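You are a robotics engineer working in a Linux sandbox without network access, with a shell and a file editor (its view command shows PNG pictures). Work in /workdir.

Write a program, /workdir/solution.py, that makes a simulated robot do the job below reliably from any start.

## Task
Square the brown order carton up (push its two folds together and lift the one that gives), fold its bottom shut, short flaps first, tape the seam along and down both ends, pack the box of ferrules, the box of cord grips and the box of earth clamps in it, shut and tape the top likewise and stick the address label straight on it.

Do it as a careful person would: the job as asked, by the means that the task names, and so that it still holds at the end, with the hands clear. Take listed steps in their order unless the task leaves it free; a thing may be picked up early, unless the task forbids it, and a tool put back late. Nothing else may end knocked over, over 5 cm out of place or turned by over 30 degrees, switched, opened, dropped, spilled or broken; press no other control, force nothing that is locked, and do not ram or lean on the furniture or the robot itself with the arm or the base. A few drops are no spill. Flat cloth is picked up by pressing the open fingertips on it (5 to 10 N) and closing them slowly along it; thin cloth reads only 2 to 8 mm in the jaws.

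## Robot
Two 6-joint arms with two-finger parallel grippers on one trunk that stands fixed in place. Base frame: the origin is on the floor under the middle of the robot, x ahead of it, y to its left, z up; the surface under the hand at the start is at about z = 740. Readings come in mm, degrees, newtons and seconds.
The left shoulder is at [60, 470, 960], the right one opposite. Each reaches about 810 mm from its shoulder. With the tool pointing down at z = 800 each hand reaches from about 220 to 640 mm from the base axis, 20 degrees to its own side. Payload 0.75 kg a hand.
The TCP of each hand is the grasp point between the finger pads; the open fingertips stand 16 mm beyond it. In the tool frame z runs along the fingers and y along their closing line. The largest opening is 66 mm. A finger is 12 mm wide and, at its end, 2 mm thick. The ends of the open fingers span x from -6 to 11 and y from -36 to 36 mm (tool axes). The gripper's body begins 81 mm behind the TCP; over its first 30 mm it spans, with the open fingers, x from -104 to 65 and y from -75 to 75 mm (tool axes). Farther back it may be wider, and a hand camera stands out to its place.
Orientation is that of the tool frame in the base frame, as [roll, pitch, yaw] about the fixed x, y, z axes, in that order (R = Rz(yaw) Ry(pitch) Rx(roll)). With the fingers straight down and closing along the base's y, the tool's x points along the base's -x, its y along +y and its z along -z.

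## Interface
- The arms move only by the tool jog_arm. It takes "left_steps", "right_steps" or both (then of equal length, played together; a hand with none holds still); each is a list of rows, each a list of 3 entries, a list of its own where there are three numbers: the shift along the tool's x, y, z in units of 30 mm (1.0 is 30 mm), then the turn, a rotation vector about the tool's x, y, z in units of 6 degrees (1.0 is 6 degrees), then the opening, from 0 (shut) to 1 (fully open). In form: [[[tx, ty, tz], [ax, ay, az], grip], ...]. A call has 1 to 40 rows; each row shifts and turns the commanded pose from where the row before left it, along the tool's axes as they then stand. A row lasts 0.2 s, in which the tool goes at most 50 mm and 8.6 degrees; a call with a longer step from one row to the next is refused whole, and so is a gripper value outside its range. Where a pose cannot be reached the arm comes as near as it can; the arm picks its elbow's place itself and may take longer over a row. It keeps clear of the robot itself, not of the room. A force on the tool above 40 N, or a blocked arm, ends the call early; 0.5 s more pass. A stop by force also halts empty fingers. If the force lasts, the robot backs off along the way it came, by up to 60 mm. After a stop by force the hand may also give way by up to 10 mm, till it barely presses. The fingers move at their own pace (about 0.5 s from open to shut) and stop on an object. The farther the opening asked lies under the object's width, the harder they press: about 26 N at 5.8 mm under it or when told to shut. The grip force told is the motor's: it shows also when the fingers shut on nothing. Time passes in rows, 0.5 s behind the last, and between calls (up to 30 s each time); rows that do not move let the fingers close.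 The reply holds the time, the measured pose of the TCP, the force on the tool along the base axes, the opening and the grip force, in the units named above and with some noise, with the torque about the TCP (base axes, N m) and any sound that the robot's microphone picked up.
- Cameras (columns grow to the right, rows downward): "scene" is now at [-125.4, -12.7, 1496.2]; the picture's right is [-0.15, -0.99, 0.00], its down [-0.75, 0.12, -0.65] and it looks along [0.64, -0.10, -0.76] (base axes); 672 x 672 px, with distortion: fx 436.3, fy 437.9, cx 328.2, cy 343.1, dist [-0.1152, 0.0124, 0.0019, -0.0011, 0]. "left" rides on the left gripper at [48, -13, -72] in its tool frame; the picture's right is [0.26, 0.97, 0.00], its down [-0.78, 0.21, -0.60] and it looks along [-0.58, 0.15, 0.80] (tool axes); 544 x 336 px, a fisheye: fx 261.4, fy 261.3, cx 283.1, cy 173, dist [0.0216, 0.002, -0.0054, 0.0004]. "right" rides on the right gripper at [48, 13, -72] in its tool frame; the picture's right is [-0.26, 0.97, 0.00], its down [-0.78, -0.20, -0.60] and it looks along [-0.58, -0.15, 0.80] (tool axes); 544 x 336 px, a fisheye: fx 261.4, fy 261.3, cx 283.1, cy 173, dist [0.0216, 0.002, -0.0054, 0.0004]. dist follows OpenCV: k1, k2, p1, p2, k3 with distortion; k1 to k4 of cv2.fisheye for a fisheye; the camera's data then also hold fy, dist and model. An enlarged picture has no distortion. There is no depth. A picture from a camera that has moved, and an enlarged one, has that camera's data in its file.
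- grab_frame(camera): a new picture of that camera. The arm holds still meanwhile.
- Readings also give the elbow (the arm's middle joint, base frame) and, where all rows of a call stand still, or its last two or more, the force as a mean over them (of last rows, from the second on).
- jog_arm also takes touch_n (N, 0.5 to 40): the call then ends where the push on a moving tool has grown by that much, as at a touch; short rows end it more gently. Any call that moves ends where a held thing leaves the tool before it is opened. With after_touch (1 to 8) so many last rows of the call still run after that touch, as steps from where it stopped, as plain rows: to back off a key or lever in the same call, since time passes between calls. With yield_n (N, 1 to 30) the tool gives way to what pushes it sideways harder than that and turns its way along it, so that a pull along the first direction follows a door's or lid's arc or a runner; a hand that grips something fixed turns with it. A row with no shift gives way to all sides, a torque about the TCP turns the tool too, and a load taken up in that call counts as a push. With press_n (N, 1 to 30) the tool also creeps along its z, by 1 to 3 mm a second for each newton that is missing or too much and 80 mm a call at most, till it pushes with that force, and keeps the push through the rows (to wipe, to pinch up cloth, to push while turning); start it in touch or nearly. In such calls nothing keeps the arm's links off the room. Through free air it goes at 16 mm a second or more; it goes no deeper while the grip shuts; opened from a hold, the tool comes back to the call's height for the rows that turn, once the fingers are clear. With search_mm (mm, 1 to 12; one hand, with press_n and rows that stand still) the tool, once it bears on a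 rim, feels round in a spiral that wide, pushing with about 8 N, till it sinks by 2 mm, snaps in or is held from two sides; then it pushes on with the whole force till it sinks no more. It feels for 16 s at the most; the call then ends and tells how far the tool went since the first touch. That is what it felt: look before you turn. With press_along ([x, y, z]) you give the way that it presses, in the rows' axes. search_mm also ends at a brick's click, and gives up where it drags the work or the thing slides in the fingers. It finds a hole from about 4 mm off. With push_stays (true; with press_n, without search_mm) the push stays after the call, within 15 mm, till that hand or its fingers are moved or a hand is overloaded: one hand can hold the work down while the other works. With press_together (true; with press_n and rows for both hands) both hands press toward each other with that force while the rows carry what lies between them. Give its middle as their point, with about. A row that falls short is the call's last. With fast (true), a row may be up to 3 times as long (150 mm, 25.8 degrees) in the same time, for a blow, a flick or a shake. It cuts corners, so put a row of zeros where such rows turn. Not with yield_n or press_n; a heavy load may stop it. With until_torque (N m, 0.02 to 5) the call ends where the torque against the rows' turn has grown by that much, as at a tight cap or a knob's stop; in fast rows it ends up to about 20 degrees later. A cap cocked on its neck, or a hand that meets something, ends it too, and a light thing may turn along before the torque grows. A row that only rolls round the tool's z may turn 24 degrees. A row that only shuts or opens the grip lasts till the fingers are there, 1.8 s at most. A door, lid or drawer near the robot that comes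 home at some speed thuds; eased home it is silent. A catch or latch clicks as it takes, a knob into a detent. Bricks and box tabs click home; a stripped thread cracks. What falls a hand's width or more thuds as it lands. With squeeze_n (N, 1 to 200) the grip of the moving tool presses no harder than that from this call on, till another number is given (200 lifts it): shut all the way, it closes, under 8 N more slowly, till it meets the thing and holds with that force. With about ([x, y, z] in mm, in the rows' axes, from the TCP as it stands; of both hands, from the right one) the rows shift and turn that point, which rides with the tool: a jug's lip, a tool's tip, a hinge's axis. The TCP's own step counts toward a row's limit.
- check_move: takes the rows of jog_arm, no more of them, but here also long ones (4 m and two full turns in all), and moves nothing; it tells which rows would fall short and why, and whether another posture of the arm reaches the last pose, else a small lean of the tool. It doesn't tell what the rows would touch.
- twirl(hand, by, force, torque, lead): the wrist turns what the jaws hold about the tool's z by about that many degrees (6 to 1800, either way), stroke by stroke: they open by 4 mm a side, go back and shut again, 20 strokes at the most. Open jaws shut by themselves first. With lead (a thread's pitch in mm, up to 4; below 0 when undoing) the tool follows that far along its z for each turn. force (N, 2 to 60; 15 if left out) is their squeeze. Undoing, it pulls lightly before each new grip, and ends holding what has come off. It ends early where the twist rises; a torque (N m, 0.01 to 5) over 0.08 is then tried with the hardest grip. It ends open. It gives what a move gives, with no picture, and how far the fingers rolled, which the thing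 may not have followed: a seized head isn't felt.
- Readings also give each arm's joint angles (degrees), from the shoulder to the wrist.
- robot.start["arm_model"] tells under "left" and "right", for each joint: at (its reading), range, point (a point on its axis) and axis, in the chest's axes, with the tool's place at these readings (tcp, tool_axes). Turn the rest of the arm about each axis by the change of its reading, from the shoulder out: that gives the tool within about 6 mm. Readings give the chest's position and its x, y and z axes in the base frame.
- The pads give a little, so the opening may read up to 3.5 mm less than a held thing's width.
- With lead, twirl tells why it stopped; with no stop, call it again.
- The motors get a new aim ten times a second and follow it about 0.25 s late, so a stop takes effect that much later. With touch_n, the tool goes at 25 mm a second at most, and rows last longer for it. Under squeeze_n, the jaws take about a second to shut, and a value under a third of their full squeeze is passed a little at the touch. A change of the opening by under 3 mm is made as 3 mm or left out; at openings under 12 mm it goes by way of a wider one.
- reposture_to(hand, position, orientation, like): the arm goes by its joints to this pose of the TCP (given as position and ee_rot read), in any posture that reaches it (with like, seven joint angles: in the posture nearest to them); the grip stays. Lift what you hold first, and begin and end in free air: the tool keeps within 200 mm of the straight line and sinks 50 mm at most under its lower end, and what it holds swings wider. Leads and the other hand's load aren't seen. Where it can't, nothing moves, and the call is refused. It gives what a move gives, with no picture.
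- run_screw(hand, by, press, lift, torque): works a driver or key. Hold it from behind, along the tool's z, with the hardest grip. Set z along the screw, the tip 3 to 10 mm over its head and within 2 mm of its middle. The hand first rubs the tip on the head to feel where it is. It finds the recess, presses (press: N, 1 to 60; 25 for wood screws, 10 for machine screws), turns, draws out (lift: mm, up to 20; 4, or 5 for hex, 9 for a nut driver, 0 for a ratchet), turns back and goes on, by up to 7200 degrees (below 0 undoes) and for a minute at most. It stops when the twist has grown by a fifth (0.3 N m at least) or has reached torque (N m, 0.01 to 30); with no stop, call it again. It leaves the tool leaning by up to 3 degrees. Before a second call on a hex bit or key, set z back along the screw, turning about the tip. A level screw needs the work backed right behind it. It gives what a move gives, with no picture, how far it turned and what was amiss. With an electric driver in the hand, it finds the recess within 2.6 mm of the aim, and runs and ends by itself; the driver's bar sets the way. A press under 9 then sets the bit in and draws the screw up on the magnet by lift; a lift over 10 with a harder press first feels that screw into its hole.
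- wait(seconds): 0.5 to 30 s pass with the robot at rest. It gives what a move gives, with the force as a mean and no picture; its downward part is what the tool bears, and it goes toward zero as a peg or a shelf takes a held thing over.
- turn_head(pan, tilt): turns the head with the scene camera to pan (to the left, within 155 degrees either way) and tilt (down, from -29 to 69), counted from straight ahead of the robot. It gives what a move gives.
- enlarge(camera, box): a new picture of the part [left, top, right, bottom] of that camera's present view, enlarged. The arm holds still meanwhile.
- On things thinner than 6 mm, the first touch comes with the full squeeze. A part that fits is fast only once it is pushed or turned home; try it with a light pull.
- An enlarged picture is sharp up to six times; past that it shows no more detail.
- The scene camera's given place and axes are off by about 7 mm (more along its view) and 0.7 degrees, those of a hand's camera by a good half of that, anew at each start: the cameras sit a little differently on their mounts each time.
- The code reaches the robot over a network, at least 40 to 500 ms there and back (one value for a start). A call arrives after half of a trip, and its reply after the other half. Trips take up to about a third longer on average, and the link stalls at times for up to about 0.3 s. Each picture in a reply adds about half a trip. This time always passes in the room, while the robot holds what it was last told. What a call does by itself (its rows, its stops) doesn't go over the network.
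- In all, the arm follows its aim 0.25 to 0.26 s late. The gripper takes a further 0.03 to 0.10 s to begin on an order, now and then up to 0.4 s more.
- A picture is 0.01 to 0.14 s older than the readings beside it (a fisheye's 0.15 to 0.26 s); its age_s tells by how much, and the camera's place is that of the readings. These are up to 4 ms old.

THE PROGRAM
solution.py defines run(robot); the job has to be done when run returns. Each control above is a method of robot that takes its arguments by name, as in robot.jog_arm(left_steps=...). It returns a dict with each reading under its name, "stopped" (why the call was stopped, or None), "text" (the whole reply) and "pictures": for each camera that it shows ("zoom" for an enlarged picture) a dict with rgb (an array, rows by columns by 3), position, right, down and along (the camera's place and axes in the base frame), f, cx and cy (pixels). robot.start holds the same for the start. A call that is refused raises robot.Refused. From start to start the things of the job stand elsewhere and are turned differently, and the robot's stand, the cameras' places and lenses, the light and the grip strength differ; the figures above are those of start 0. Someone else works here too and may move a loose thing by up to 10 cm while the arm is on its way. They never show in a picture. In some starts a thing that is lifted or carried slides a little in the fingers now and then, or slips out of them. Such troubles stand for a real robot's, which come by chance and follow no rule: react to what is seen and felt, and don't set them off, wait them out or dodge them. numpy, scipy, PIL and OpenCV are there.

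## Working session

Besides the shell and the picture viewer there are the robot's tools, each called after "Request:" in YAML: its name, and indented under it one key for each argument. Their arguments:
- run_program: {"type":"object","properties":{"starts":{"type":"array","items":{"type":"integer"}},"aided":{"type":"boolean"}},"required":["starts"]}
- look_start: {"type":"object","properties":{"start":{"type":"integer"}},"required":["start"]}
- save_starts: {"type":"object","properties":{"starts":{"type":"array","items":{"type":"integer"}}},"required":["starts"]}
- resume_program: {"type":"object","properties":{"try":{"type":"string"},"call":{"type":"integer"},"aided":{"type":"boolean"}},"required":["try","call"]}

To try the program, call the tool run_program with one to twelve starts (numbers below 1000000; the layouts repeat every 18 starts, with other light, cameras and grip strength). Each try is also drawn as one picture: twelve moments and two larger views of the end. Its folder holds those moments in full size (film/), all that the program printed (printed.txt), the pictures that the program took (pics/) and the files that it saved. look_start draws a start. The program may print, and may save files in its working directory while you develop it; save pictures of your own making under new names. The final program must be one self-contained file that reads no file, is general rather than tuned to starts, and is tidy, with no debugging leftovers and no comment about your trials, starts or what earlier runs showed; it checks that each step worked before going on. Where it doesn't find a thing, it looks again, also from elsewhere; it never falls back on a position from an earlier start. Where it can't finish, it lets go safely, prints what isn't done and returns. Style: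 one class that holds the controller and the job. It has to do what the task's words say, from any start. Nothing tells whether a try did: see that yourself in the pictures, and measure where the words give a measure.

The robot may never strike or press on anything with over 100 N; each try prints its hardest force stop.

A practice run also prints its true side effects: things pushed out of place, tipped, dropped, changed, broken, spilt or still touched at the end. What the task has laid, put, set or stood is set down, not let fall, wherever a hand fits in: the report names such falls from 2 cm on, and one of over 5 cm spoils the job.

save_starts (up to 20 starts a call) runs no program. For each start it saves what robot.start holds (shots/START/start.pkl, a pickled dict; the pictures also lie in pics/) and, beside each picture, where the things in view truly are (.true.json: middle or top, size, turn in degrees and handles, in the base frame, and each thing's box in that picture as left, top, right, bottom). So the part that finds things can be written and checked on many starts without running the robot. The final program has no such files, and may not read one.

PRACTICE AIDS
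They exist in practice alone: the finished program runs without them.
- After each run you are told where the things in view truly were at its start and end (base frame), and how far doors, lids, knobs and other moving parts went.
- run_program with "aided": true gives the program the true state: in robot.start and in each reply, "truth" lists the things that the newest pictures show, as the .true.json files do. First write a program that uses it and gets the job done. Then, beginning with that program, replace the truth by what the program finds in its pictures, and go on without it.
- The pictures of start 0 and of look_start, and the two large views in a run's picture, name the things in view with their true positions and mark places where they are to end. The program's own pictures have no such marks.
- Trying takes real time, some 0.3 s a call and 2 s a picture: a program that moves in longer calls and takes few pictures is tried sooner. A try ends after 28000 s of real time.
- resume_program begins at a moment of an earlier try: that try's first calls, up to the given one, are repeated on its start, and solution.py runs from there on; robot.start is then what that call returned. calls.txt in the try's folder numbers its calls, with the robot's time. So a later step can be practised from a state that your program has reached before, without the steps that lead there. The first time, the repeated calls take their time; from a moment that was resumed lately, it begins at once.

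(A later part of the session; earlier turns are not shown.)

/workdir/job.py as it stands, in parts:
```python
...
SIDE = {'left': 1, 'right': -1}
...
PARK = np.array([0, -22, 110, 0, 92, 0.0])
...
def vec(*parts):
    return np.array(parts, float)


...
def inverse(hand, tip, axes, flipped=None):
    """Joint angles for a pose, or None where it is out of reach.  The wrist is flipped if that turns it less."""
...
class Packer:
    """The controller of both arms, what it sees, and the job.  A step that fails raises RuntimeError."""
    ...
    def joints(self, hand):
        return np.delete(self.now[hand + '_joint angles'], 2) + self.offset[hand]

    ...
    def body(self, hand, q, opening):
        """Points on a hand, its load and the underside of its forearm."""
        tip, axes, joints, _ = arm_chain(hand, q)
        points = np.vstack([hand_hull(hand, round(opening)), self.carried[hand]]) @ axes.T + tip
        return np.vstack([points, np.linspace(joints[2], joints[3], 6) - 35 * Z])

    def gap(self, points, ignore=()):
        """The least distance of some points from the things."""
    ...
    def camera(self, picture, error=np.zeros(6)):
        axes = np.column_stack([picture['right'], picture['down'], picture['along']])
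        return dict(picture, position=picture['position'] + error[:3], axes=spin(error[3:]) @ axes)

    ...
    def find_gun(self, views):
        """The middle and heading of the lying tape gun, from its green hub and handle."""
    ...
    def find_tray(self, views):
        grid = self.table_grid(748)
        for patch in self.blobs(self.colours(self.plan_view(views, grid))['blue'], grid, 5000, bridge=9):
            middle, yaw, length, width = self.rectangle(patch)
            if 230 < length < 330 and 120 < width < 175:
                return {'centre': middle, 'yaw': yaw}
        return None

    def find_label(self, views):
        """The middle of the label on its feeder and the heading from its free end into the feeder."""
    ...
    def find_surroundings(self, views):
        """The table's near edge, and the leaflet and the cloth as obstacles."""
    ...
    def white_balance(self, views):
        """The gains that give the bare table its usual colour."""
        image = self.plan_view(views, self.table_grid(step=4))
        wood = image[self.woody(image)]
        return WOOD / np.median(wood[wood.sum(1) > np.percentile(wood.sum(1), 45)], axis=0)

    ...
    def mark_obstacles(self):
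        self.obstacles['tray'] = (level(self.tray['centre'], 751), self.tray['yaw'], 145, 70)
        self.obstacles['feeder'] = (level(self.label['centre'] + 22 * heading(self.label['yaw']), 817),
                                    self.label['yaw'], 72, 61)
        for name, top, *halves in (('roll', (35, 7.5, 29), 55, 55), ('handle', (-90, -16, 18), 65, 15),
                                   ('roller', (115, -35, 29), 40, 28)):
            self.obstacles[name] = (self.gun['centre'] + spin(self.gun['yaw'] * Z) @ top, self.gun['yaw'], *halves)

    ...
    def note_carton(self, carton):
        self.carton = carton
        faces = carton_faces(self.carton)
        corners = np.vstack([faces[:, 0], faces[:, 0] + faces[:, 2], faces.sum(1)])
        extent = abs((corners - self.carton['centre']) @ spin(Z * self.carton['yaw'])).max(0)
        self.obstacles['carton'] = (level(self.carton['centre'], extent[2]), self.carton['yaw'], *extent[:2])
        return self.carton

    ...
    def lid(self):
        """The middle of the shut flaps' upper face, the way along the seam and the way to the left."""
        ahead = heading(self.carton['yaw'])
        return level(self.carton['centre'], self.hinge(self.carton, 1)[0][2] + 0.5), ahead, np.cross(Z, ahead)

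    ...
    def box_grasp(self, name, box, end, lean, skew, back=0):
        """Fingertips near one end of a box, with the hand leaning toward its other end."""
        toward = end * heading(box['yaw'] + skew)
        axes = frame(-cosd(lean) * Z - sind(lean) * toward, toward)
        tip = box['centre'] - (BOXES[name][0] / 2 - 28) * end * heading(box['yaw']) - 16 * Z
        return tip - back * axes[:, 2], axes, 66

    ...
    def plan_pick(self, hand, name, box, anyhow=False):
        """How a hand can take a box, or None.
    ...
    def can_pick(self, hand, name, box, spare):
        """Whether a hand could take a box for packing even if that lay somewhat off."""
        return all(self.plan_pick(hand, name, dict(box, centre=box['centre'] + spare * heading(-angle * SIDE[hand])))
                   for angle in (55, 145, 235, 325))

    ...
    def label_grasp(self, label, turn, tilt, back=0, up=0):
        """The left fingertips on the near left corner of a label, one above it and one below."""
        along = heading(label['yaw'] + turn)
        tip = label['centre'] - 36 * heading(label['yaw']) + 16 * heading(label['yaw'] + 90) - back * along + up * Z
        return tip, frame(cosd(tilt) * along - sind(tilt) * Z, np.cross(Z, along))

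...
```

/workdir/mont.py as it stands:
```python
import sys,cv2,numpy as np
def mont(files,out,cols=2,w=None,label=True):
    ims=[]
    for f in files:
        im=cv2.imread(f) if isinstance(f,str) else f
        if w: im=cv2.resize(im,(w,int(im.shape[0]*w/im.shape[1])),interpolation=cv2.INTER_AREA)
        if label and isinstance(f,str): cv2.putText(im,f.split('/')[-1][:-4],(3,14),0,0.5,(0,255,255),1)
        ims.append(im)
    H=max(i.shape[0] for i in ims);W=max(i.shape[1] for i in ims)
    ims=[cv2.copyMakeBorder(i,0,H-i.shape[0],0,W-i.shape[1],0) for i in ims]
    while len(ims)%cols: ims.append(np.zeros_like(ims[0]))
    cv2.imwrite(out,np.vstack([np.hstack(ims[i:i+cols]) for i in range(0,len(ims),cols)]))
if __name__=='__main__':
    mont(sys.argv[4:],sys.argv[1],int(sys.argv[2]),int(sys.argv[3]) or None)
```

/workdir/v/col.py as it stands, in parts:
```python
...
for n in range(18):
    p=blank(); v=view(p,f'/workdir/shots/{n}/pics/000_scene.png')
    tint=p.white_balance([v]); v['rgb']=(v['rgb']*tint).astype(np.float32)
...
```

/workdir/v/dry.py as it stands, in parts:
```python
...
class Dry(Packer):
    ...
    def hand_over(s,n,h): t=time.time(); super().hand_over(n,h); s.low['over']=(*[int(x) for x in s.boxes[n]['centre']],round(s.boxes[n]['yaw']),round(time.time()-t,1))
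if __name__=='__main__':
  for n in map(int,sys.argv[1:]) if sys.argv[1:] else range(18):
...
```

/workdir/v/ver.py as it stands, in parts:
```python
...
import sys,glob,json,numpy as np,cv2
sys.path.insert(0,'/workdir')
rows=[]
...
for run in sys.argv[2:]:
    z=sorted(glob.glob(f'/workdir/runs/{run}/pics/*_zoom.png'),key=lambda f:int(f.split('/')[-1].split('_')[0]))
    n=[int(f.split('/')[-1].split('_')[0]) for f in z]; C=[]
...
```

```bash
cd /workdir; cat > v/near.py <<'EOF'
import sys,glob,json,pickle; sys.path.insert(0,'/workdir')
from job import *
class R:
    start={h+'_joint angles':np.insert(PARK,2,0) for h in SIDE}
def pic(f):
    j=json.load(open(f[:-4]+'.json')); j={k:np.array(v) if isinstance(v,list) else v for k,v in j.items()}; j['rgb']=cv2.imread(f)[...,::-1].copy(); return j
def load(run):
    p=Packer(R()); fs=sorted(glob.glob(f'/workdir/runs/{run}/pics/*.png'))
    sc=[f for f in fs if f.endswith('scene.png')][1]; z=[f for f in fs if f.endswith('zoom.png')][:4]
    p.overview=p.camera(pic(sc)); p.tint=p.white_balance([dict(p.overview,rgb=p.overview['rgb']*p.tint)])
    views=[p.camera(pic(f)) for f in z]
    for v in views: v['rgb']=(v['rgb']*p.tint).astype(np.float32)
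    p.gun,p.tray,p.label=p.find_gun(views),p.find_tray(views),p.find_label(views)
    return p,views
def runs():
    r=[x.split('/')[-1] for x in glob.glob('/workdir/runs/*_start*') if int(x.split('/')[-1][:3])>=94 and glob.glob(x+'/pics/006_scene.png')+glob.glob(x+'/pics/00[1-9]_scene.png')]
    return sorted(r,key=lambda r:(int(r.split('start')[1])%18,r))
if __name__=='__main__':
    out={}
    for run in runs():
        try:
            p,views=load(run); p.find_surroundings(views)
        except Exception as e: print(run,'ERR',repr(e)[:60]); continue
        n=int(run.split('start')[1]); out.setdefault(n%18,[]).append(f'{n}:{p.near:.0f}')
    for k,v in out.items(): print(k,' '.join(v))
EOF
time python3 v/near.py
```

```text
0 18:246 18:246 54:216 72:216 90:218
1 19:250 19:250 55:258 91:244
2 20:242 74:246
3 21:240 21:240 3:218 57:240 93:218
4 22:286 22:286 22:286 40:286 58:284 76:288 94:294
5 23:230 23:230 59:208 95:214
6 24:226 24:226 42:232 42:232 78:224 96:222
7 25:232 79:220 97:236
8 26:240 8:238 44:230 80:268
9 27:234 99:234
10 28:222 28:222 46:234 82:236 100:224
11 29:222 29:222 65:232 101:222
12 30:246 30:246 66:246 102:242
13 31:214 31:214 13:230 13:230 49:234 49:234 67:230 85:222
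14 32:206 86:224
15 33:256 33:256 15:244 51:228 69:244 87:242 105:232
16 34:220 70:238 88:238
17 35:244 89:256
real	1m34.610s
user	1m21.783s
sys	0m5.629s
```

```bash
cd /workdir; sed -n '325,356p' runs/107_start94/calls.txt | tr '\n' ';'; echo; cat harness.py | head -70; cat dev_solution.py
```

```text
325 693.9 s enlarge;326 695.8 s jog_arm;327 697.4 s jog_arm;328 706.0 s jog_arm;329 708.2 s jog_arm;330 709.5 s jog_arm;331 711.3 s jog_arm;332 712.1 s reposture_to;333 712.9 s reposture_to;334 721.6 s jog_arm;335 721.6 s enlarge;336 723.3 s enlarge;337 728.3 s reposture_to;338 729.2 s reposture_to;339 736.5 s jog_arm;340 737.3 s reposture_to;341 738.1 s reposture_to;342 738.9 s jog_arm;343 739.7 s reposture_to;344 740.4 s reposture_to;345 741.2 s jog_arm;346 743.4 s jog_arm;347 745.7 s jog_arm;348 746.5 s reposture_to;349 751.9 s jog_arm;350 752.7 s reposture_to;351 760.2 s jog_arm;352 760.2 s enlarge;353 760.7 s enlarge;354 764.1 s reposture_to;355 764.9 s reposture_to;356 772.4 s jog_arm;
import sys, os, pickle, time, traceback, glob
import numpy as np, cv2
import job
from job import *
np.set_printoptions(precision=1, suppress=True, linewidth=220, legacy='1.25')
class Spy:
    def __init__(s,robot,d): s.r=robot; s.d=d; s.start=robot.start; s.Refused=robot.Refused
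    def __getattr__(s,n):
        f=getattr(s.r,n)
        def g(**k):
            d=s.d; d.calls+=1
            try: r=f(**k)
            except s.r.Refused as e: print('   ! refused',n,str(e)[:160]); raise
            if r.get('pictures') and 'truth' in r:
                t=r['truth']; d.truth={x['name']:x for x in (t['things'] if isinstance(t,dict) else t)}
            extra=[l for l in r['text'].split('\n') if l.startswith(('stopped','heard','right hand out','left hand out')) or 'reach' in l]
            if extra and not all(l.startswith('heard') and set(re.findall(r'\w+',l))<={'heard','rip','snap'} for l in extra): print(f'   ! #{d.calls}',' | '.join(extra).split('; the commanded')[0].replace('the force on the tool changed by as much as was asked','touch')[:170]+(' '+extra[-1] if len(extra)>1 and extra[-1].startswith('heard') else ''))
            return r
        return g
class Dev(Packer):
    def __init__(s,robot):
        s.calls=0; s.truth={}; s.stage=0
        super().__init__(Spy(robot,s))
        if s.now['clock']>0:
            k=s.key(); f=min(glob.glob('/workdir/ck/*.pkl'),key=lambda f:sum(w*abs(float(a)-float(b)) for w,a,b in zip((12,1,1,1),f[12:-4].split('_'),k.split('_'))))
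            now=s.now; s.__dict__.update(pickle.load(open(f,'rb'))); s.now=now; print('resumed',f[12:],k,'stage',s.stage)
    def key(s): return '%.1f_%.0f_%.0f_%.0f'%(s.now['clock'],*s.now['left_position'][:2],s.now['right_position'][0])
    def keep(s,name=''):
        s.now=s.robot.wait(seconds=.5)
        d={k:v for k,v in s.__dict__.items() if k not in('robot','now','view','last')}
        if 'overview' in d: d['overview']=dict(d['overview'],rgb=np.zeros(d['overview']['rgb'].shape[:2],bool))
        pickle.dump(d,open(f'/workdir/ck/{s.key()}.pkl','wb')); print(f'== {name} done: call {s.calls} t={s.now["clock"]:.0f}',flush=True)
    def tell(s,h):
        p,R=s.pose(h); c,Rc=s.target(h)
        print(f"   #{s.calls} {h[0].upper()}",p,'err',p-c,turn_of(R@Rc.T),'w',s.width(h),s.now[h+'_gripper_force'],'q',s.joints(h).round().astype(int))
    verbose=()
    def play(s,paths,**o):
        r=super().play(paths,**o); st=[f for f in traceback.extract_stack() if f.filename.endswith(('job.py','solution.py'))]
        w=[f for f in st if f.name in s.verbose]
        if w: print(f'   #{s.calls} {w[-1].name[:8]}:{w[-1].lineno}',' '.join(f"{h[0].upper()} {s.pose(h)[0]} m{s.miss(h)} w{s.width(h):.0f} F{np.round(s.now[h+'_contact_force']).astype(int)}" for h in paths))
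        return r
    def true_carton(s):
        T={k.replace('brown order carton','').strip():v for k,v in s.truth.items() if k.startswith('brown order carton')}
        o=''; c=T.get(''); th=T['left wall']['now'] if 'left wall' in T else 180-T['back wall']['now'] if 'back wall' in T else None
        if c:
            f=vec(*c['centre']); lie=s.carton['lie']; t=th or s.carton['angle']
            if c['tilt']<45: y=c['yaw']+90; C=f+70*cosd(t)*heading(c['yaw'])
            elif lie=='side': y=np.nan; C=f-72*Y
            else:
                y=wrap(c['yaw'],180); C=f-72*np.cross(Z,heading(y))+70*cosd(t)*heading(c['yaw'])
            o=f"err {(s.carton['centre']-C)[:2]} {s.carton['yaw']-y:.1f} z{f[2]:.0f} tilt {c['tilt']}"
        return o+f' th {th} '+' '.join(f"{k[0]}{k.split()[1][0].upper()}{v['now']:.0f}" for k,v in sorted(T.items()) if 'flap' in k and abs(v['now'])>3)
    def fit_carton(s,view,guess,reach,swing,loose):
        k,q=super().fit_carton(view,guess,reach,swing,loose); old=getattr(s,'carton',None); s.carton=k
        print(f"   #{s.calls} {k['lie']}",k['centre'][:2],f"yaw {k['yaw']:.1f} ang {k['angle']:.0f}",np.round(k['flaps']).astype(int),f'q{q:.2f} f0 |',s.true_carton()); s.carton=old
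        s.draw(view,outline(carton_faces(k),view['position'])[0]); return k,q
    def draw(s,view,pts,name=''):
        im=np.clip(view['rgb'][...,::-1],0,255).astype(np.uint8).copy()
        for u in project(view,pts): cv2.circle(im,tuple(int(x) for x in np.round(u)),1,(255,0,0),-1)
        cv2.imwrite(f'fit{s.calls:04d}{name}.jpg',im)
    def calibrate(s,views,flat):
        pickle.dump([dict(v,rgb=np.clip(v['rgb'],0,255).astype(np.uint8)) for v in views],open('views.pkl','wb'))
        r=super().calibrate(views,flat); print('   cal',r,s.scene_error,s.offset['left'],s.offset['right']); return r
    def survey(s):
        super().survey(); print('   gun',s.gun['centre'][:2],round(s.gun['yaw']),'tray',s.tray['centre'][:2],round(s.tray['yaw']),'label',s.label['centre'][:2],round(s.label['yaw']),'near',s.near,'cloth' in s.obstacles)
    def thing(s,k): return next((v for n,v in s.truth.items() if k in n),None)
    def true_hold(s):
        g=s.thing('tape gun')
        if not g: return ''
        import dev
import sys; sys.path.insert(0,'/workdir')
from harness import *
def run(robot):
    d=Dev(robot); d.go(tries=3)
```

```bash
cd /workdir; cat > peek_solution.py <<'EOF'
import numpy as np
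def run(robot):
    s=robot.start
    print(s['text'][:900])
    r=robot.enlarge(camera='scene',box=[200,230,520,550])
    for t in (r['truth']['things'] if isinstance(r['truth'],dict) else r['truth']):
        if t['name']=='brown order carton' or 'wall' in t['name']: print(t['name'],t.get('centre'),t.get('tilt'))
EOF
cp peek_solution.py solution.py
```

```text
(no output)
```

Request:
resume_program:
  try: "107_start94"
  call: 329
  aided: true

```text
start 94: the program ran to its end; ended at 708 s after 1 calls; force stops 0; side effects: oc carton is still touched; oc carton back is still touched; picture: runs/108_start94/film.png
truly, at the start (base frame, mm): box of ferrules middle [399.0, 15.0, 765.0], turned -87.0 degrees; brown order carton inside top [464.0, -185.0, 813.0], turned -88.0 degrees; box of cord grips middle [491.0, 15.0, 766.0], turned -94.0 degrees; box of earth clamps middle [583.0, 15.0, 764.0], turned -88.0 degrees; address label middle [609.0, 163.0, 815.0], turned -86.0 degrees; brown order carton left bottom flap middle [425.0, -156.0, 748.0], turned to 0.0 degrees (shut 90.0, open 0.0); brown order carton front bottom flap middle [422.0, -186.0, 742.0], turned to 0.0 degrees (shut 90.0, open 0.0); order tray middle [491.0, 15.0, 745.0], turned -90.0 degrees; brown order carton back bottom flap middle [426.0, -326.0, 751.0], turned to 0.0 degrees (shut 90.0, open 0.0); brown order carton left wall middle [512.0, -153.0, 748.0], turned to 2.0 degrees (shut 90.0, open 0.0); label feeder middle [642.0, 166.0, 777.0], turned -86.0 degrees; brown order carton back wall middle [517.0, -323.0, 751.0], turned to 178.0 degrees (shut 90.0, open 0.0); brown order carton left top flap middle [600.0, -151.0, 748.0], turned to 0.0 degrees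 (shut 90.0, open 0.0); brown order carton front top flap middle [604.0, -181.0, 742.0], turned to 0.0 degrees (shut 90.0, open 0.0)
truly, at the end (base frame, mm): brown order carton middle [393.0, -320.0, 855.0], turned 175.0 degrees; box of ferrules middle [399.0, 15.0, 765.0], turned -87.0 degrees; brown order carton inside top [438.0, -247.0, 838.0], turned 175.0 degrees; box of cord grips middle [491.0, 15.0, 766.0], turned -94.0 degrees; box of earth clamps middle [583.0, 15.0, 764.0], turned -88.0 degrees; address label middle [609.0, 163.0, 815.0], turned -86.0 degrees; brown order carton back wall middle [389.0, -176.0, 856.0], turned to 92.8 degrees (shut 90.0, open 0.0); brown order carton front bottom flap middle [444.0, -282.0, 834.0], turned to 90.0 degrees (shut 90.0, open 0.0); brown order carton back bottom flap middle [440.0, -210.0, 832.0], turned to 90.4 degrees (shut 90.0, open 0.0); brown order carton left wall middle [433.0, -251.0, 948.0], turned to 87.2 degrees (shut 90.0, open 0.0); brown order carton left bottom flap middle [463.0, -251.0, 896.0], turned to 95.3 degrees (shut 90.0, open 0.0); brown order carton front top flap middle [310.0, -322.0, 892.0], turned to 0.7 degrees (shut 90.0, open 0.0); brown order carton back top flap middle [306.0, -178.0, 893.0], turned to 0.1 degrees (shut 90.0, open 0.0); brown order carton left top flap middle [353.0, -254.0, 984.0], turned to 0.0 degrees (shut 90.0, open 0.0); brown order carton right bottom flap middle [409.0, -243.0, 775.0], turned to 95.1 degrees (shut 90.0, open 0.0); brown order carton right wall middle [350.0, -244.0, 763.0], turned to 87.2 degrees (shut 90.0, open 0.0)
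truly, parts that move: brown order carton left bottom flap turns from 90 (shut) to 0 (open) degrees: 0 at the start, 0 to 162.1 on the way, 95.3 at the end; brown order carton front bottom flap turns from 90 (shut) to 0 (open) degrees: 0 at the start, 0 to 90.5 on the way, 90 at the end; brown order carton back bottom flap turns from 90 (shut) to 0 (open) degrees: 0 at the start, -10.9 to 90.9 on the way, 90.4 at the end; brown order carton left wall turns from 90 (shut) to 0 (open) degrees: 2 at the start, 2 to 135 on the way, 87.2 at the end; brown order carton back wall turns from 90 (shut) to 0 (open) degrees: 178 at the start, 45 to 178 on the way, 92.8 at the end; brown order carton left top flap turns from 90 (shut) to 0 (open) degrees: 0 at the start, 0 to 0 on the way, 0 at the end; brown order carton front top flap turns from 90 (shut) to 0 (open) degrees: 0 at the start, 0 to 8 on the way, 0.7 at the end; brown order carton back top flap turns from 90 (shut) to 0 (open) degrees: 0 at the start, -3.7 to 4.6 on the way, 0.1 at the end
clock: 708.2
left_position: [410.3, -164.2, 909.7]
left_ee_rot: [-88.8, -5.8, -177.5]
left_contact_force: [-5.6, 16.0, 7.7]
left_mean force: [-5.96, 15.99, 7.73]
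left_moment: [0.08, 0.05, 0.07]
left_grip_width: 0.0
left_gripper_force: 25.2
left_joint angles: [51.9, 61.0, 0.0, 58.4, -54.3, -45.7, 140.9]
left_elbow: [239.9, 240.8, 1052.9]
right_position: [414.3, -334.0, 894.3]
right_ee_rot: [91.3, -8.4, -173.8]
right_contact_force: [-3.5, -6.2, 6.7]
right_mean force: [-3.42, -6.18, 6.49]
right_moment: [0.11, 0.06, 0.0]
right_grip_width: 0.0
right_gripper_force: 24.1
right_joint angles: [-9.4, 38.1, 0.0, 112.0, -104.5, -96.7, 127.3]
right_elbow: [289.1, -508.2, 1159.0]
left joints allow a turn about the tool's z of: [310.0, -30.0]
right joints allow a turn about the tool's z of: [40.0, -300.0]
chest position: [-0.2, 0.0, 959.9]
chest axes: [[1.0, 0.0, 0.0001], [0.0, 1.0, -0.0001], [-0.0001,
brown order carton [393.0, -320.0, 855.0] 87
brown order carton back wall [389.0, -176.0, 856.0] None
brown order carton left wall [433.0, -251.0, 948.0] None
brown order carton right wall [350.0, -244.0, 763.0] None
```

```bash
cd /workdir; cp job.py solution.py; for d in runs/104_* runs/105_*; do f=$d/log.txt; [ -f $f ] || continue; echo "$(basename $d) $(grep -h 'near' $f | head -1 | sed 's/.*near/near/') | $(grep -h ' side ' $f | head -3 | cut -c4-50 | tr '\n' ';') $(grep -h -A12 ' side ' $f | grep upright | head -1 | cut -c4-45)"; done
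```

```text
104_start20 near/far 248.0 682.0 True | #307 side [ 373.4 -139.8] yaw -0.2 ang 93 [0 0 ;#311 side [ 372.2 -139.4] yaw 0.0 ang 93 [0 0 0; #325 upright [ 336.5 -143.6] yaw -0.8 ang 
104_start25 near/far 226.0 638.0 True | #303 side [ 366.9 -196.3] yaw 1.0 ang 93 [0 0 0;#307 side [ 366.5 -195.9] yaw 1.0 ang 93 [0 0 0; #321 upright [ 330.8 -200. ] yaw 2.4 ang 9
104_start27 near/far 224.0 566.0 True | #330 side [ 368.5 -149.4] yaw 2.2 ang 91 [0 0 0;#334 side [ 368.5 -149.4] yaw 2.2 ang 91 [0 0 0; #348 upright [ 327.8 -151.4] yaw 1.4 ang 9
104_start32 near/far 220.0 628.0 True | #310 side [366.5 -87.1] yaw 0.9 ang 91 [0 0 0 0;#314 side [366.9 -87.4] yaw 0.9 ang 91 [0 0 0 0; #324 upright [329.6 -88.9] yaw -1.1 ang 92
104_start34 near/far 220.0 610.0 True | #342 side [ 364.2 -251.9] yaw 2.9 ang 92 [0 0 0;#346 side [ 364.6 -251.9] yaw 3.1 ang 93 [0 0 0; #359 upright [ 330.  -253.1] yaw -1.1 ang 
104_start35 near/far 250.0 616.0 True | #315 side [376.9 -72.4] yaw 2.5 ang 92 [0 0 0 0;#319 side [376.5 -72.5] yaw 2.6 ang 92 [0 0 0 0; #329 upright [338.4 -78.9] yaw 1.3 ang 93 
104_start40 near/far 286.0 660.0 True | #389 side [ 388. -250.] yaw 2.6 ang 92 [0 0 0 0;#393 side [ 388. -250.] yaw 2.6 ang 92 [0 0 0 0; #404 upright [ 372.9 -248.2] yaw -0.2 ang 
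104_start42 near/far 228.0 620.0 True | #326 side [ 368.9 -173.3] yaw 0.7 ang 93 [0 0 0;#330 side [ 368.9 -173.3] yaw 0.7 ang 93 [0 0 0; #342 upright [ 328.5 -176.9] yaw 0.1 ang 9
104_start44 near/far 244.0 684.0 True | #318 side [371.6 -99.8] yaw 0.8 ang 92 [0 0 0 0;#322 side [371.6 -99.8] yaw 0.6 ang 92 [0 0 0 0; #334 upright [ 332.9 -101.7] yaw -0.8 ang 
104_start46 near/far 222.0 642.0 True | #337 side [ 370.8 -221.3] yaw -0.3 ang 91 [0 0 ;#341 side [ 370.8 -221.3] yaw -0.3 ang 91 [0 0 ; #353 upright [ 332.4 -223.9] yaw 1.6 ang 9
104_start49 near/far 222.0 584.0 True |  
104_start51 near/far 240.0 672.0 True | #346 side [ 368.9 -215.5] yaw -0.8 ang 93 [0 0 ;#350 side [ 369.2 -215.5] yaw -0.8 ang 93 [0 0 ; #362 upright [ 328.  -218.6] yaw -0.8 ang 
105_start42 near 228.0 True | #304 side [ 368.1 -174. ] yaw 0.9 ang 92 [0 0 0;#308 side [ 368.1 -174. ] yaw 0.9 ang 92 [0 0 0; #319 upright [ 328.5 -177.3] yaw 1.0 ang 9
105_start49 near 222.0 True | #430 side [ 367.2 -274.3] yaw -0.6 ang 93 [0 0 ;#434 side [ 367.6 -274.7] yaw -0.6 ang 93 [0 0 ; #447 upright [ 328.9 -274.4] yaw -2.8 ang 
105_start54 near 216.0 True | #352 side [ 365.6 -247.6] yaw 3.5 ang 93 [0 0 0;#356 side [ 365.2 -247.6] yaw 3.5 ang 93 [0 0 0; #368 upright [ 330.8 -248.9] yaw -1.0 ang 
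105_start55 near 248.0 True | #309 side [ 376.1 -100.3] yaw 0.8 ang 90 [0 0 0;#313 side [ 375.8 -100.3] yaw 0.8 ang 90 [0 0 0; #325 upright [ 339.1 -101. ] yaw 1.5 ang 9
105_start57 near 220.0 True | #355 side [ 371.5 -149.4] yaw 1.8 ang 90 [0 0 0;#359 side [ 371.6 -149.4] yaw 1.8 ang 91 [0 0 0; #373 upright [ 331.6 -149.5] yaw 1.0 ang 9
105_start58 near 286.0 True | #340 side [ 406.  -249.5] yaw 2.5 ang 93 [0 0 0;#344 side [ 406.  -249.5] yaw 2.5 ang 93 [0 0 0; #357 upright [ 372.1 -251.4] yaw 0.6 ang 9
105_start59 near 228.0 True | #325 side [365. -82.] yaw 1.5 ang 91 [0 0 0 0] ;#329 side [365.  -82.7] yaw 2.1 ang 92 [0 0 0 0; #340 upright [328.1 -83.9] yaw 0.6 ang 92 
105_start65 near 224.0 False | #317 side [364.2 -57.5] yaw 0.8 ang 93 [0 0 0 0;#321 side [363.9 -57.5] yaw 0.8 ang 93 [0 0 0 0; #335 upright [329.2 -59.7] yaw 0.0 ang 92 
105_start66 near 250.0 True | #374 side [ 374.2 -201.7] yaw 2.7 ang 92 [0 0 0;#378 side [ 373.9 -201.7] yaw 2.7 ang 92 [0 0 0; #392 upright [ 337.8 -203.3] yaw 0.8 ang 9
105_start67 near 222.0 True | #374 side [ 366.5 -274. ] yaw 0.1 ang 93 [0 0 0;#378 side [ 366.5 -274. ] yaw 0.1 ang 93 [0 0 0; #392 upright [ 328.1 -276.3] yaw -2.3 ang 
105_start69 near 242.0 True | #342 side [ 370.5 -216.9] yaw -1.3 ang 93 [0 0 ;#346 side [ 370.5 -217.3] yaw -1.4 ang 93 [0 0 ; #357 upright [ 330.5 -218.5] yaw -2.2 ang 
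105_start70 near 220.0 True |  
```

```bash
cd /workdir; cat > v/lab105.py <<'EOF'
from near import *
np.set_printoptions(precision=0,suppress=True,linewidth=200)
for run in sys.argv[1:]:
    p,views=load(run); p.find_surroundings(views); p.mark_obstacles(); del p.obstacles['unknown']
    print(run,p.label,p.tray,p.obstacles.get('cloth'),p.obstacles.get('leaflet 0'))
    p.note_carton({'lie':'upright','angle':91,'flaps':[90]*4,'yaw':-6,'centre':vec(349,-172,0)})
    top,_,left=p.lid(); spot={'centre':top+33*left,'yaw':-4}
    def info(label,turn,tilt,ways,ignore):
        o=[]
        for way in ways:
            q=inverse('left',*p.label_grasp(label,turn,tilt,*way))
            if q is None: o.append('None'); continue
            pts=p.body('left',q,24); k=min((p.gap(pts,[m for m in p.obstacles if m!=n]),n) for n in p.obstacles if n not in ignore)
            o.append(f'{q[[1,2,4]]}{k[0]:.0f}{k[1][:4]}')
        return ' '.join(o)
    for tilt in (25,32):
        for turn in (-45,-35,-25,-15,-5):
            print(tilt,turn,info(p.label,turn,tilt,((0,0),(50,10)),('feeder',)),'|',info(spot,turn,14,((0,7),(0,80),(20-turn/3.5,10)),('carton',)) if tilt==25 else '')
EOF
cd v; python3 lab105.py 107_start105 106_start87; cd ..; python3 mont.py v/m.png 2 600 runs/107_start105/pics/010_zoom.png runs/107_start105/film/11*
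```

```text
107_start105 {'centre': array([539., 247., 815.]), 'yaw': -10.954063415527344} {'centre': array([354., 125., 748.]), 'yaw': 88.03260040283203} (array([622., 454., 832.]), 0, 142, 128) (array([ 745., -227.,  800.]), -4.7176025045616825, 60, 212)
25 -45 [ 33. 122. -51.]-7clot [ 29. 130.  55.]3clot | [ 43.  95. -40.]34plat [ 34.  95. -34.]71plat [ 39. 103. -44.]22plat
25 -35 [ 31. 127. -48.]-1clot [ 26. 136. -52.]13clot | [ 46.  89. -45.]30plat [37. 89. 42.]64plat [ 43.  96. -49.]7plat
25 -25 [ 30. 131. -47.]8clot [ 25. 141. -52.]23clot | [50. 81. 53.]20plat [41. 81. 51.]60plat [47. 86. 55.]-3plat
25 -15 [ 30. 132. -47.]17clot [ 24. 143. -52.]32clot | [55. 69. 61.]14plat [47. 70. 61.]59plat [53. 73. 63.]-9plat
25 -5 [ 30. 131. -47.]27clot [ 25. 142. -52.]42clot | [62. 54. 71.]12plat [54. 55. 72.]58plat [61. 57. 73.]-9plat
32 -45 [ 30. 121.  42.]-7clot [ 25. 128.  46.]3clot | 
32 -35 [ 28. 126. -38.]-2clot [ 22. 135. -42.]14clot | 
32 -25 [ 26. 129. -35.]9clot [ 20. 139. -39.]23clot | 
32 -15 [ 26. 130. -34.]17clot [ 20. 141. -39.]32clot | 
32 -5 [ 26. 129. -35.]26clot [ 20. 140. -39.]41clot | 
106_start87 {'centre': array([556., 256., 815.]), 'yaw': -11.309928894042969} {'centre': array([367., 132., 748.]), 'yaw': 87.68627166748047} (array([638., 464., 832.]), 0, 142, 128) (array([ 762., -222.,  800.]), -5.545317308862039, 60, 212)
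25 -45 [ 34. 119.  51.]-9clot [ 30. 126.  54.]2clot | [ 43.  95. -40.]34plat [ 34.  95. -34.]71plat [ 39. 103. -44.]22plat
25 -35 [ 32. 124. -48.]-1clot [ 27. 133. -52.]12clot | [ 46.  89. -45.]30plat [37. 89. 42.]64plat [ 43.  96. -49.]7plat
25 -25 [ 31. 128. -46.]8clot [ 26. 138. -51.]22clot | [50. 81. 53.]20plat [41. 81. 51.]60plat [47. 86. 55.]-3plat
25 -15 [ 31. 129. -45.]17clot [ 25. 140. -51.]32clot | [55. 69. 61.]14plat [47. 70. 61.]59plat [53. 73. 63.]-9plat
25 -5 [ 31. 129. -45.]26clot [ 25. 140. -50.]41clot | [62. 54. 71.]12plat [54. 55. 72.]58plat [61. 57. 73.]-9plat
32 -45 [ 31. 117.  43.]-9clot [ 27. 125.  46.]2clot | 
32 -35 [ 29. 122. -38.]-2clot [ 24. 131. -42.]13clot | 
32 -25 [ 28. 126. -34.]8clot [ 22. 136. -39.]23clot | 
32 -15 [ 27. 127. -33.]17clot [ 21. 138. -37.]31clot | 
32 -5 [ 27. 127. -33.]26clot [ 21. 138. -37.]41clot | 
```

View /workdir/v/m.png

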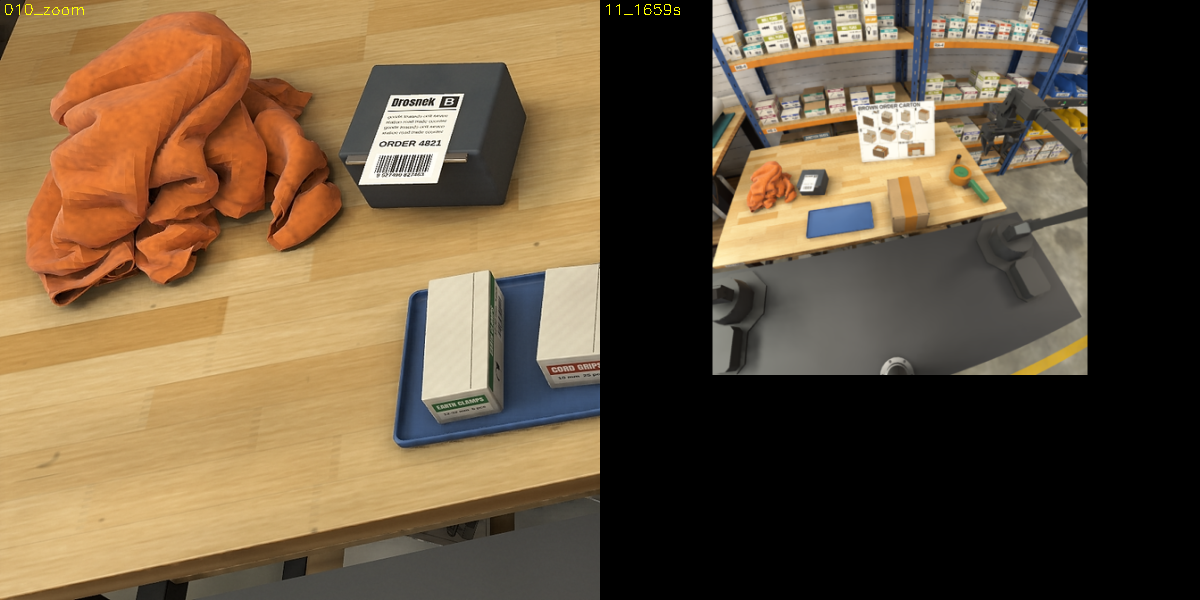

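```bash
cd /workdir/v; cat > r96.py <<'EOF'
from dry import *
d=Dry(6); d.note_carton({'lie':'upright','angle':91,'flaps':[0]*4,'yaw':0,'centre':vec(330,-200,0)})
del d.obstacles['ferrules']
for dx,dy,yaw in((0,0,90),(1,1,90),(0,-3,90),(0,3,90),(0,0,88),(0,0,92)):
    box=dict(centre=vec(434+dx,98+dy,789),yaw=yaw); c=d.plan_pick('right','cord grips',box); print(dx,dy,yaw,c,d.can_pick('right','cord grips',box,4))
    if c:
        for b in (70,48,26,0): print('    ',d.box_grasp('cord grips',box,*c,b)[0],np.round(inverse('right',*d.box_grasp('cord grips',box,*c,b)[:2]),1).tolist())
print(d.L['boxes'])
EOF
python3 r96.py; grep -n "range" ../start0/*.json ../shots/0/*.json 2>/dev/null | head -3; python3 -c "
import pickle,glob; s=pickle.load(open(sorted(glob.glob('/workdir/shots/*/start.pkl'))[0],'rb')); m=s['arm_model']['right']; print([j['range'] for j in (m['joints'] if 'joints' in m else m)])"
```

```text
0 0 90 (-1, 40, 0) True
     [434.  68. 827.] [47.0, 50.4, 61.4, 39.3, 43.8, -66.1]
     [434.  82. 810.] [47.9, 54.4, 56.9, 38.6, 43.6, -64.7]
     [434.  96. 793.] [48.9, 58.8, 51.6, 37.6, 43.9, -62.8]
     [434. 112. 773.] [50.0, 64.7, 43.7, 35.9, 44.9, -59.9]
1 1 90 (-1, 40, 0) True
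     [435.  69. 827.] [46.9, 50.8, 60.8, 39.1, 44.1, -65.9]
     [435.  83. 810.] [47.9, 54.8, 56.2, 38.4, 43.9, -64.4]
     [435.  97. 793.] [48.9, 59.2, 50.8, 37.3, 44.2, -62.4]
     [435. 114. 773.] [50.0, 65.2, 42.7, 35.6, 45.3, -59.5]
0 -3 90 (-1, 34, 0) True
     [434.  70. 831.] [48.4, 52.7, 53.3, 28.6, 50.9, -55.3]
     [434.  83. 813.] [49.2, 56.8, 48.9, 28.1, 50.8, -54.2]
     [434.  95. 795.] [50.0, 61.3, 43.5, 27.4, 51.2, -52.8]
     [434. 110. 773.] [50.9, 67.8, 34.7, 26.2, 52.9, -50.5]
0 3 90 (-1, 40, 0) True
     [434.  71. 827.] [47.2, 50.9, 60.4, 38.9, 44.1, -65.5]
     [434.  85. 810.] [48.1, 55.0, 55.8, 38.2, 44.0, -64.0]
     [434.  99. 793.] [49.1, 59.4, 50.3, 37.1, 44.3, -62.0]
     [434. 116. 773.] [50.2, 65.5, 42.1, 35.3, 45.4, -59.0]
0 0 88 (-1, 34, 0) True
     [433.  73. 831.] [49.0, 52.5, 53.8, 27.6, 49.5, -52.6]
     [434.  86. 813.] [49.8, 56.6, 49.3, 27.1, 49.5, -51.5]
     [434.  98. 795.] [50.5, 61.2, 43.7, 26.3, 50.0, -50.1]
     [435. 112. 773.] [51.4, 67.8, 34.7, 25.1, 51.9, -47.8]
0 0 92 (-1, 40, 0) True
     [435.  68. 827.] [46.5, 51.4, 59.6, 39.6, 46.0, -67.8]
     [435.  82. 810.] [47.5, 55.4, 55.1, 38.9, 45.8, -66.3]
     [434.  96. 793.] [48.5, 59.7, 49.8, 38.0, 46.0, -64.5]
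     [433. 112. 773.] [49.7, 65.7, 41.7, 36.3, 47.0, -61.5]
{'ferrules': {'centre': array([524., 105., 786.]), 'yaw': -83.0}, 'cord grips': {'centre': array([432.,  98., 788.]), 'yaw': -90.0}, 'earth clamps': {'centre': array([340.,  91., 784.]), 'yaw': -84.0}}Traceback (most recent call last):
  File "<string>", line 2, in <module>
    import pickle,glob; s=pickle.load(open(sorted(glob.glob('/workdir/shots/*/start.pkl'))[0],'rb')); m=s['arm_model']['right']; print([j['range'] for j in (m['joints'] if 'joints' in m else m)])
                                                                                                                                        ~^^^^^^^^^
TypeError: string indices must be integers, not 'str'
```

```bash
cd /workdir; grep -n "def find_box" -A32 job.py; grep -n "wrap(" job.py | cut -c1-170; python3 v/ver.py 250 107_start95 >/dev/null; python3 - <<'EOF'
import glob,json,numpy as np,cv2
z=sorted(glob.glob('/workdir/runs/107_start95/pics/*_zoom.png'))
print(' '.join(f"{f.split('/')[-1][:3]}:{json.load(open(f[:-4]+'.json'))['f']:.0f}" for f in z if 370<int(f.split('/')[-1][:3])<520))
EOF
```

```text
813:    def find_box(self, view, name, start, reach, swing):
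814-        """The place of a box within reach and swing of start (x, y, yaw), and how well it fits there."""
815-        def faces_at(values):
816-            return block_faces(level(values, top), values[2], BOXES[name])
817-
818-        def score(values):
819-            faces = faces_at(values)
820-            points, directions = outline(faces[:1], view['position'], 4)
821-            lengthwise = abs(directions @ heading(values[2])) > 0.5
822-            shares = [np.divide(*self.agreement(view, fine, points[some], directions[some]))[0]
823-                      for some in (lengthwise, ~lengthwise)]
824-            inside = faces[0, 0] + lattice(np.linspace(0.08, 0.92, 5), np.linspace(0.1, 0.9, 4)) @ faces[0, 1:]
825-            return (0.7 * min(shares) + 0.3 * max(shares)) * min(1, 0.3 + sample(paint, project(view, inside)).mean())
826-
827-        top = TABLE + 4 + BOXES[name][2]
828-        paint = self.colours(view['rgb'])['brown' if name == 'ferrules' else 'white']
829-        fine = self.edge_field(view['rgb'], 1.2)
830-        places = self.sweep(view, self.edge_field(view['rgb'], 2.5), lambda v: (faces_at(v), faces_at(v)[:1]), paint,
831-                            start, reach, swing, keep=6)
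832-        others = [thing for thing in self.obstacles if not thing.startswith('leaflet')]
833-        fits = [climb(score, place, (2, 2, 2)) for place in places if self.gap(level(place, top)[None], others) > 0]
834-        place, quality = max(fits, key=lambda fit: fit[1], default=(start, 0))
835-        return {'centre': level(place, top), 'yaw': wrap(place[2], 180), 'quality': quality}
836-
837-    def colours(self, image):
838-        """Masks of the colours by which the things are known."""
839-        hue, saturation, value = self.hsv(image, 1)
840-        masks = {'blue': (abs(hue - 220) < 25) & (saturation > 0.35) & (value > 35),
841-                 'green': (abs(hue - 135) < 42) & (saturation > 0.28) & (value > 35),
842-                 'orange': (abs(hue - 29) < 12) & (saturation > 0.68) & (value > 60),
843-                 'white': (saturation < 0.3) & (value > 140),
844-                 'brown': (abs(hue - 31) < 12) & (abs(saturation - 0.45) < 0.17) & (value > 70),
845-                 'wood': (abs(hue - 36) < 14) & (abs(saturation - 0.5) < 0.18) & (value > 70),
65:def wrap(angle, period=360):
132:        roll, bend, twist = wrap(roll + 180), -bend, wrap(twist + 180)
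531:            if norm(thing['centre'] - before['centre']) < 10 and abs(wrap(thing['yaw'] - before['yaw'], 180)) < 7:
835:        return {'centre': level(place, top), 'yaw': wrap(place[2], 180), 'quality': quality}
859:        return vec(*middle, places[0, 2]), wrap(yaw + 90 * (first < second), 180), max(first, second), min(first, second)
1368:            if norm(self.gun['centre'] - self.gun_home['centre']) > 30 or abs(wrap(self.gun['yaw'] - self.gun_home['yaw'])) > 15:
1494:            normal = facing + wrap(carton['yaw'] - facing, 90) - turned
1495:            half, aside = (103.5, 44) if abs(wrap(carton['yaw'] - facing, 180)) < 45 else (73.5, 62)
1516:            facing = 160 + wrap(self.carton['yaw'] - 160, 90)
1836:        if not label or abs(wrap(label['yaw'] - self.carton['yaw'], 180)) > 8:
371:1202 375:1202 388:1190 389:2787 392:2787 398:1196 411:1189 412:2640 413:2640 416:2640 424:1195 425:2640 426:1399 427:2773 429:2773 435:1195 447:1195 448:2453 449:2480 451:2480 459:1187 474:1187 478:1180 490:1243 491:1243 493:1243 498:1243 500:1243 507:1243 509:1247 516:1248 518:1249
```

```bash
cd /workdir; python3 mont.py v/m.png 4 380 runs/107_start95/pics/{413,416,424,425,426,427,429,435}_zoom.png; python3 - <<'EOF'
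import glob
calls=[l.split() for l in open('/workdir/runs/107_start95/calls.txt') if l[0].isdigit()]
z=sorted(glob.glob('/workdir/runs/107_start95/pics/*_zoom.png')); en=[i for i,c in enumerate(calls) if c[3]=='enlarge']
m={int(f.split('/')[-1][:3]):i for f,i in zip(z,en)}
print(' ; '.join(' '.join(c[:2]+[c[3][:4]]) for c in calls[m[412]:m[435]+1]))
EOF
```

```text
364 766.1 enla ; 365 766.4 enla ; 366 770.6 jog_ ; 367 770.6 enla ; 368 772.4 jog_ ; 369 774.0 jog_ ; 370 775.7 jog_ ; 371 777.3 jog_ ; 372 779.1 jog_ ; 373 781.6 jog_ ; 374 785.2 jog_ ; 375 785.3 enla ; 376 786.0 enla ; 377 786.2 enla ; 378 786.6 enla ; 379 790.8 jog_ ; 380 790.9 enla ; 381 792.7 jog_ ; 382 794.2 jog_ ; 383 796.0 jog_ ; 384 798.0 jog_ ; 385 801.4 jog_ ; 386 801.4 enla
```

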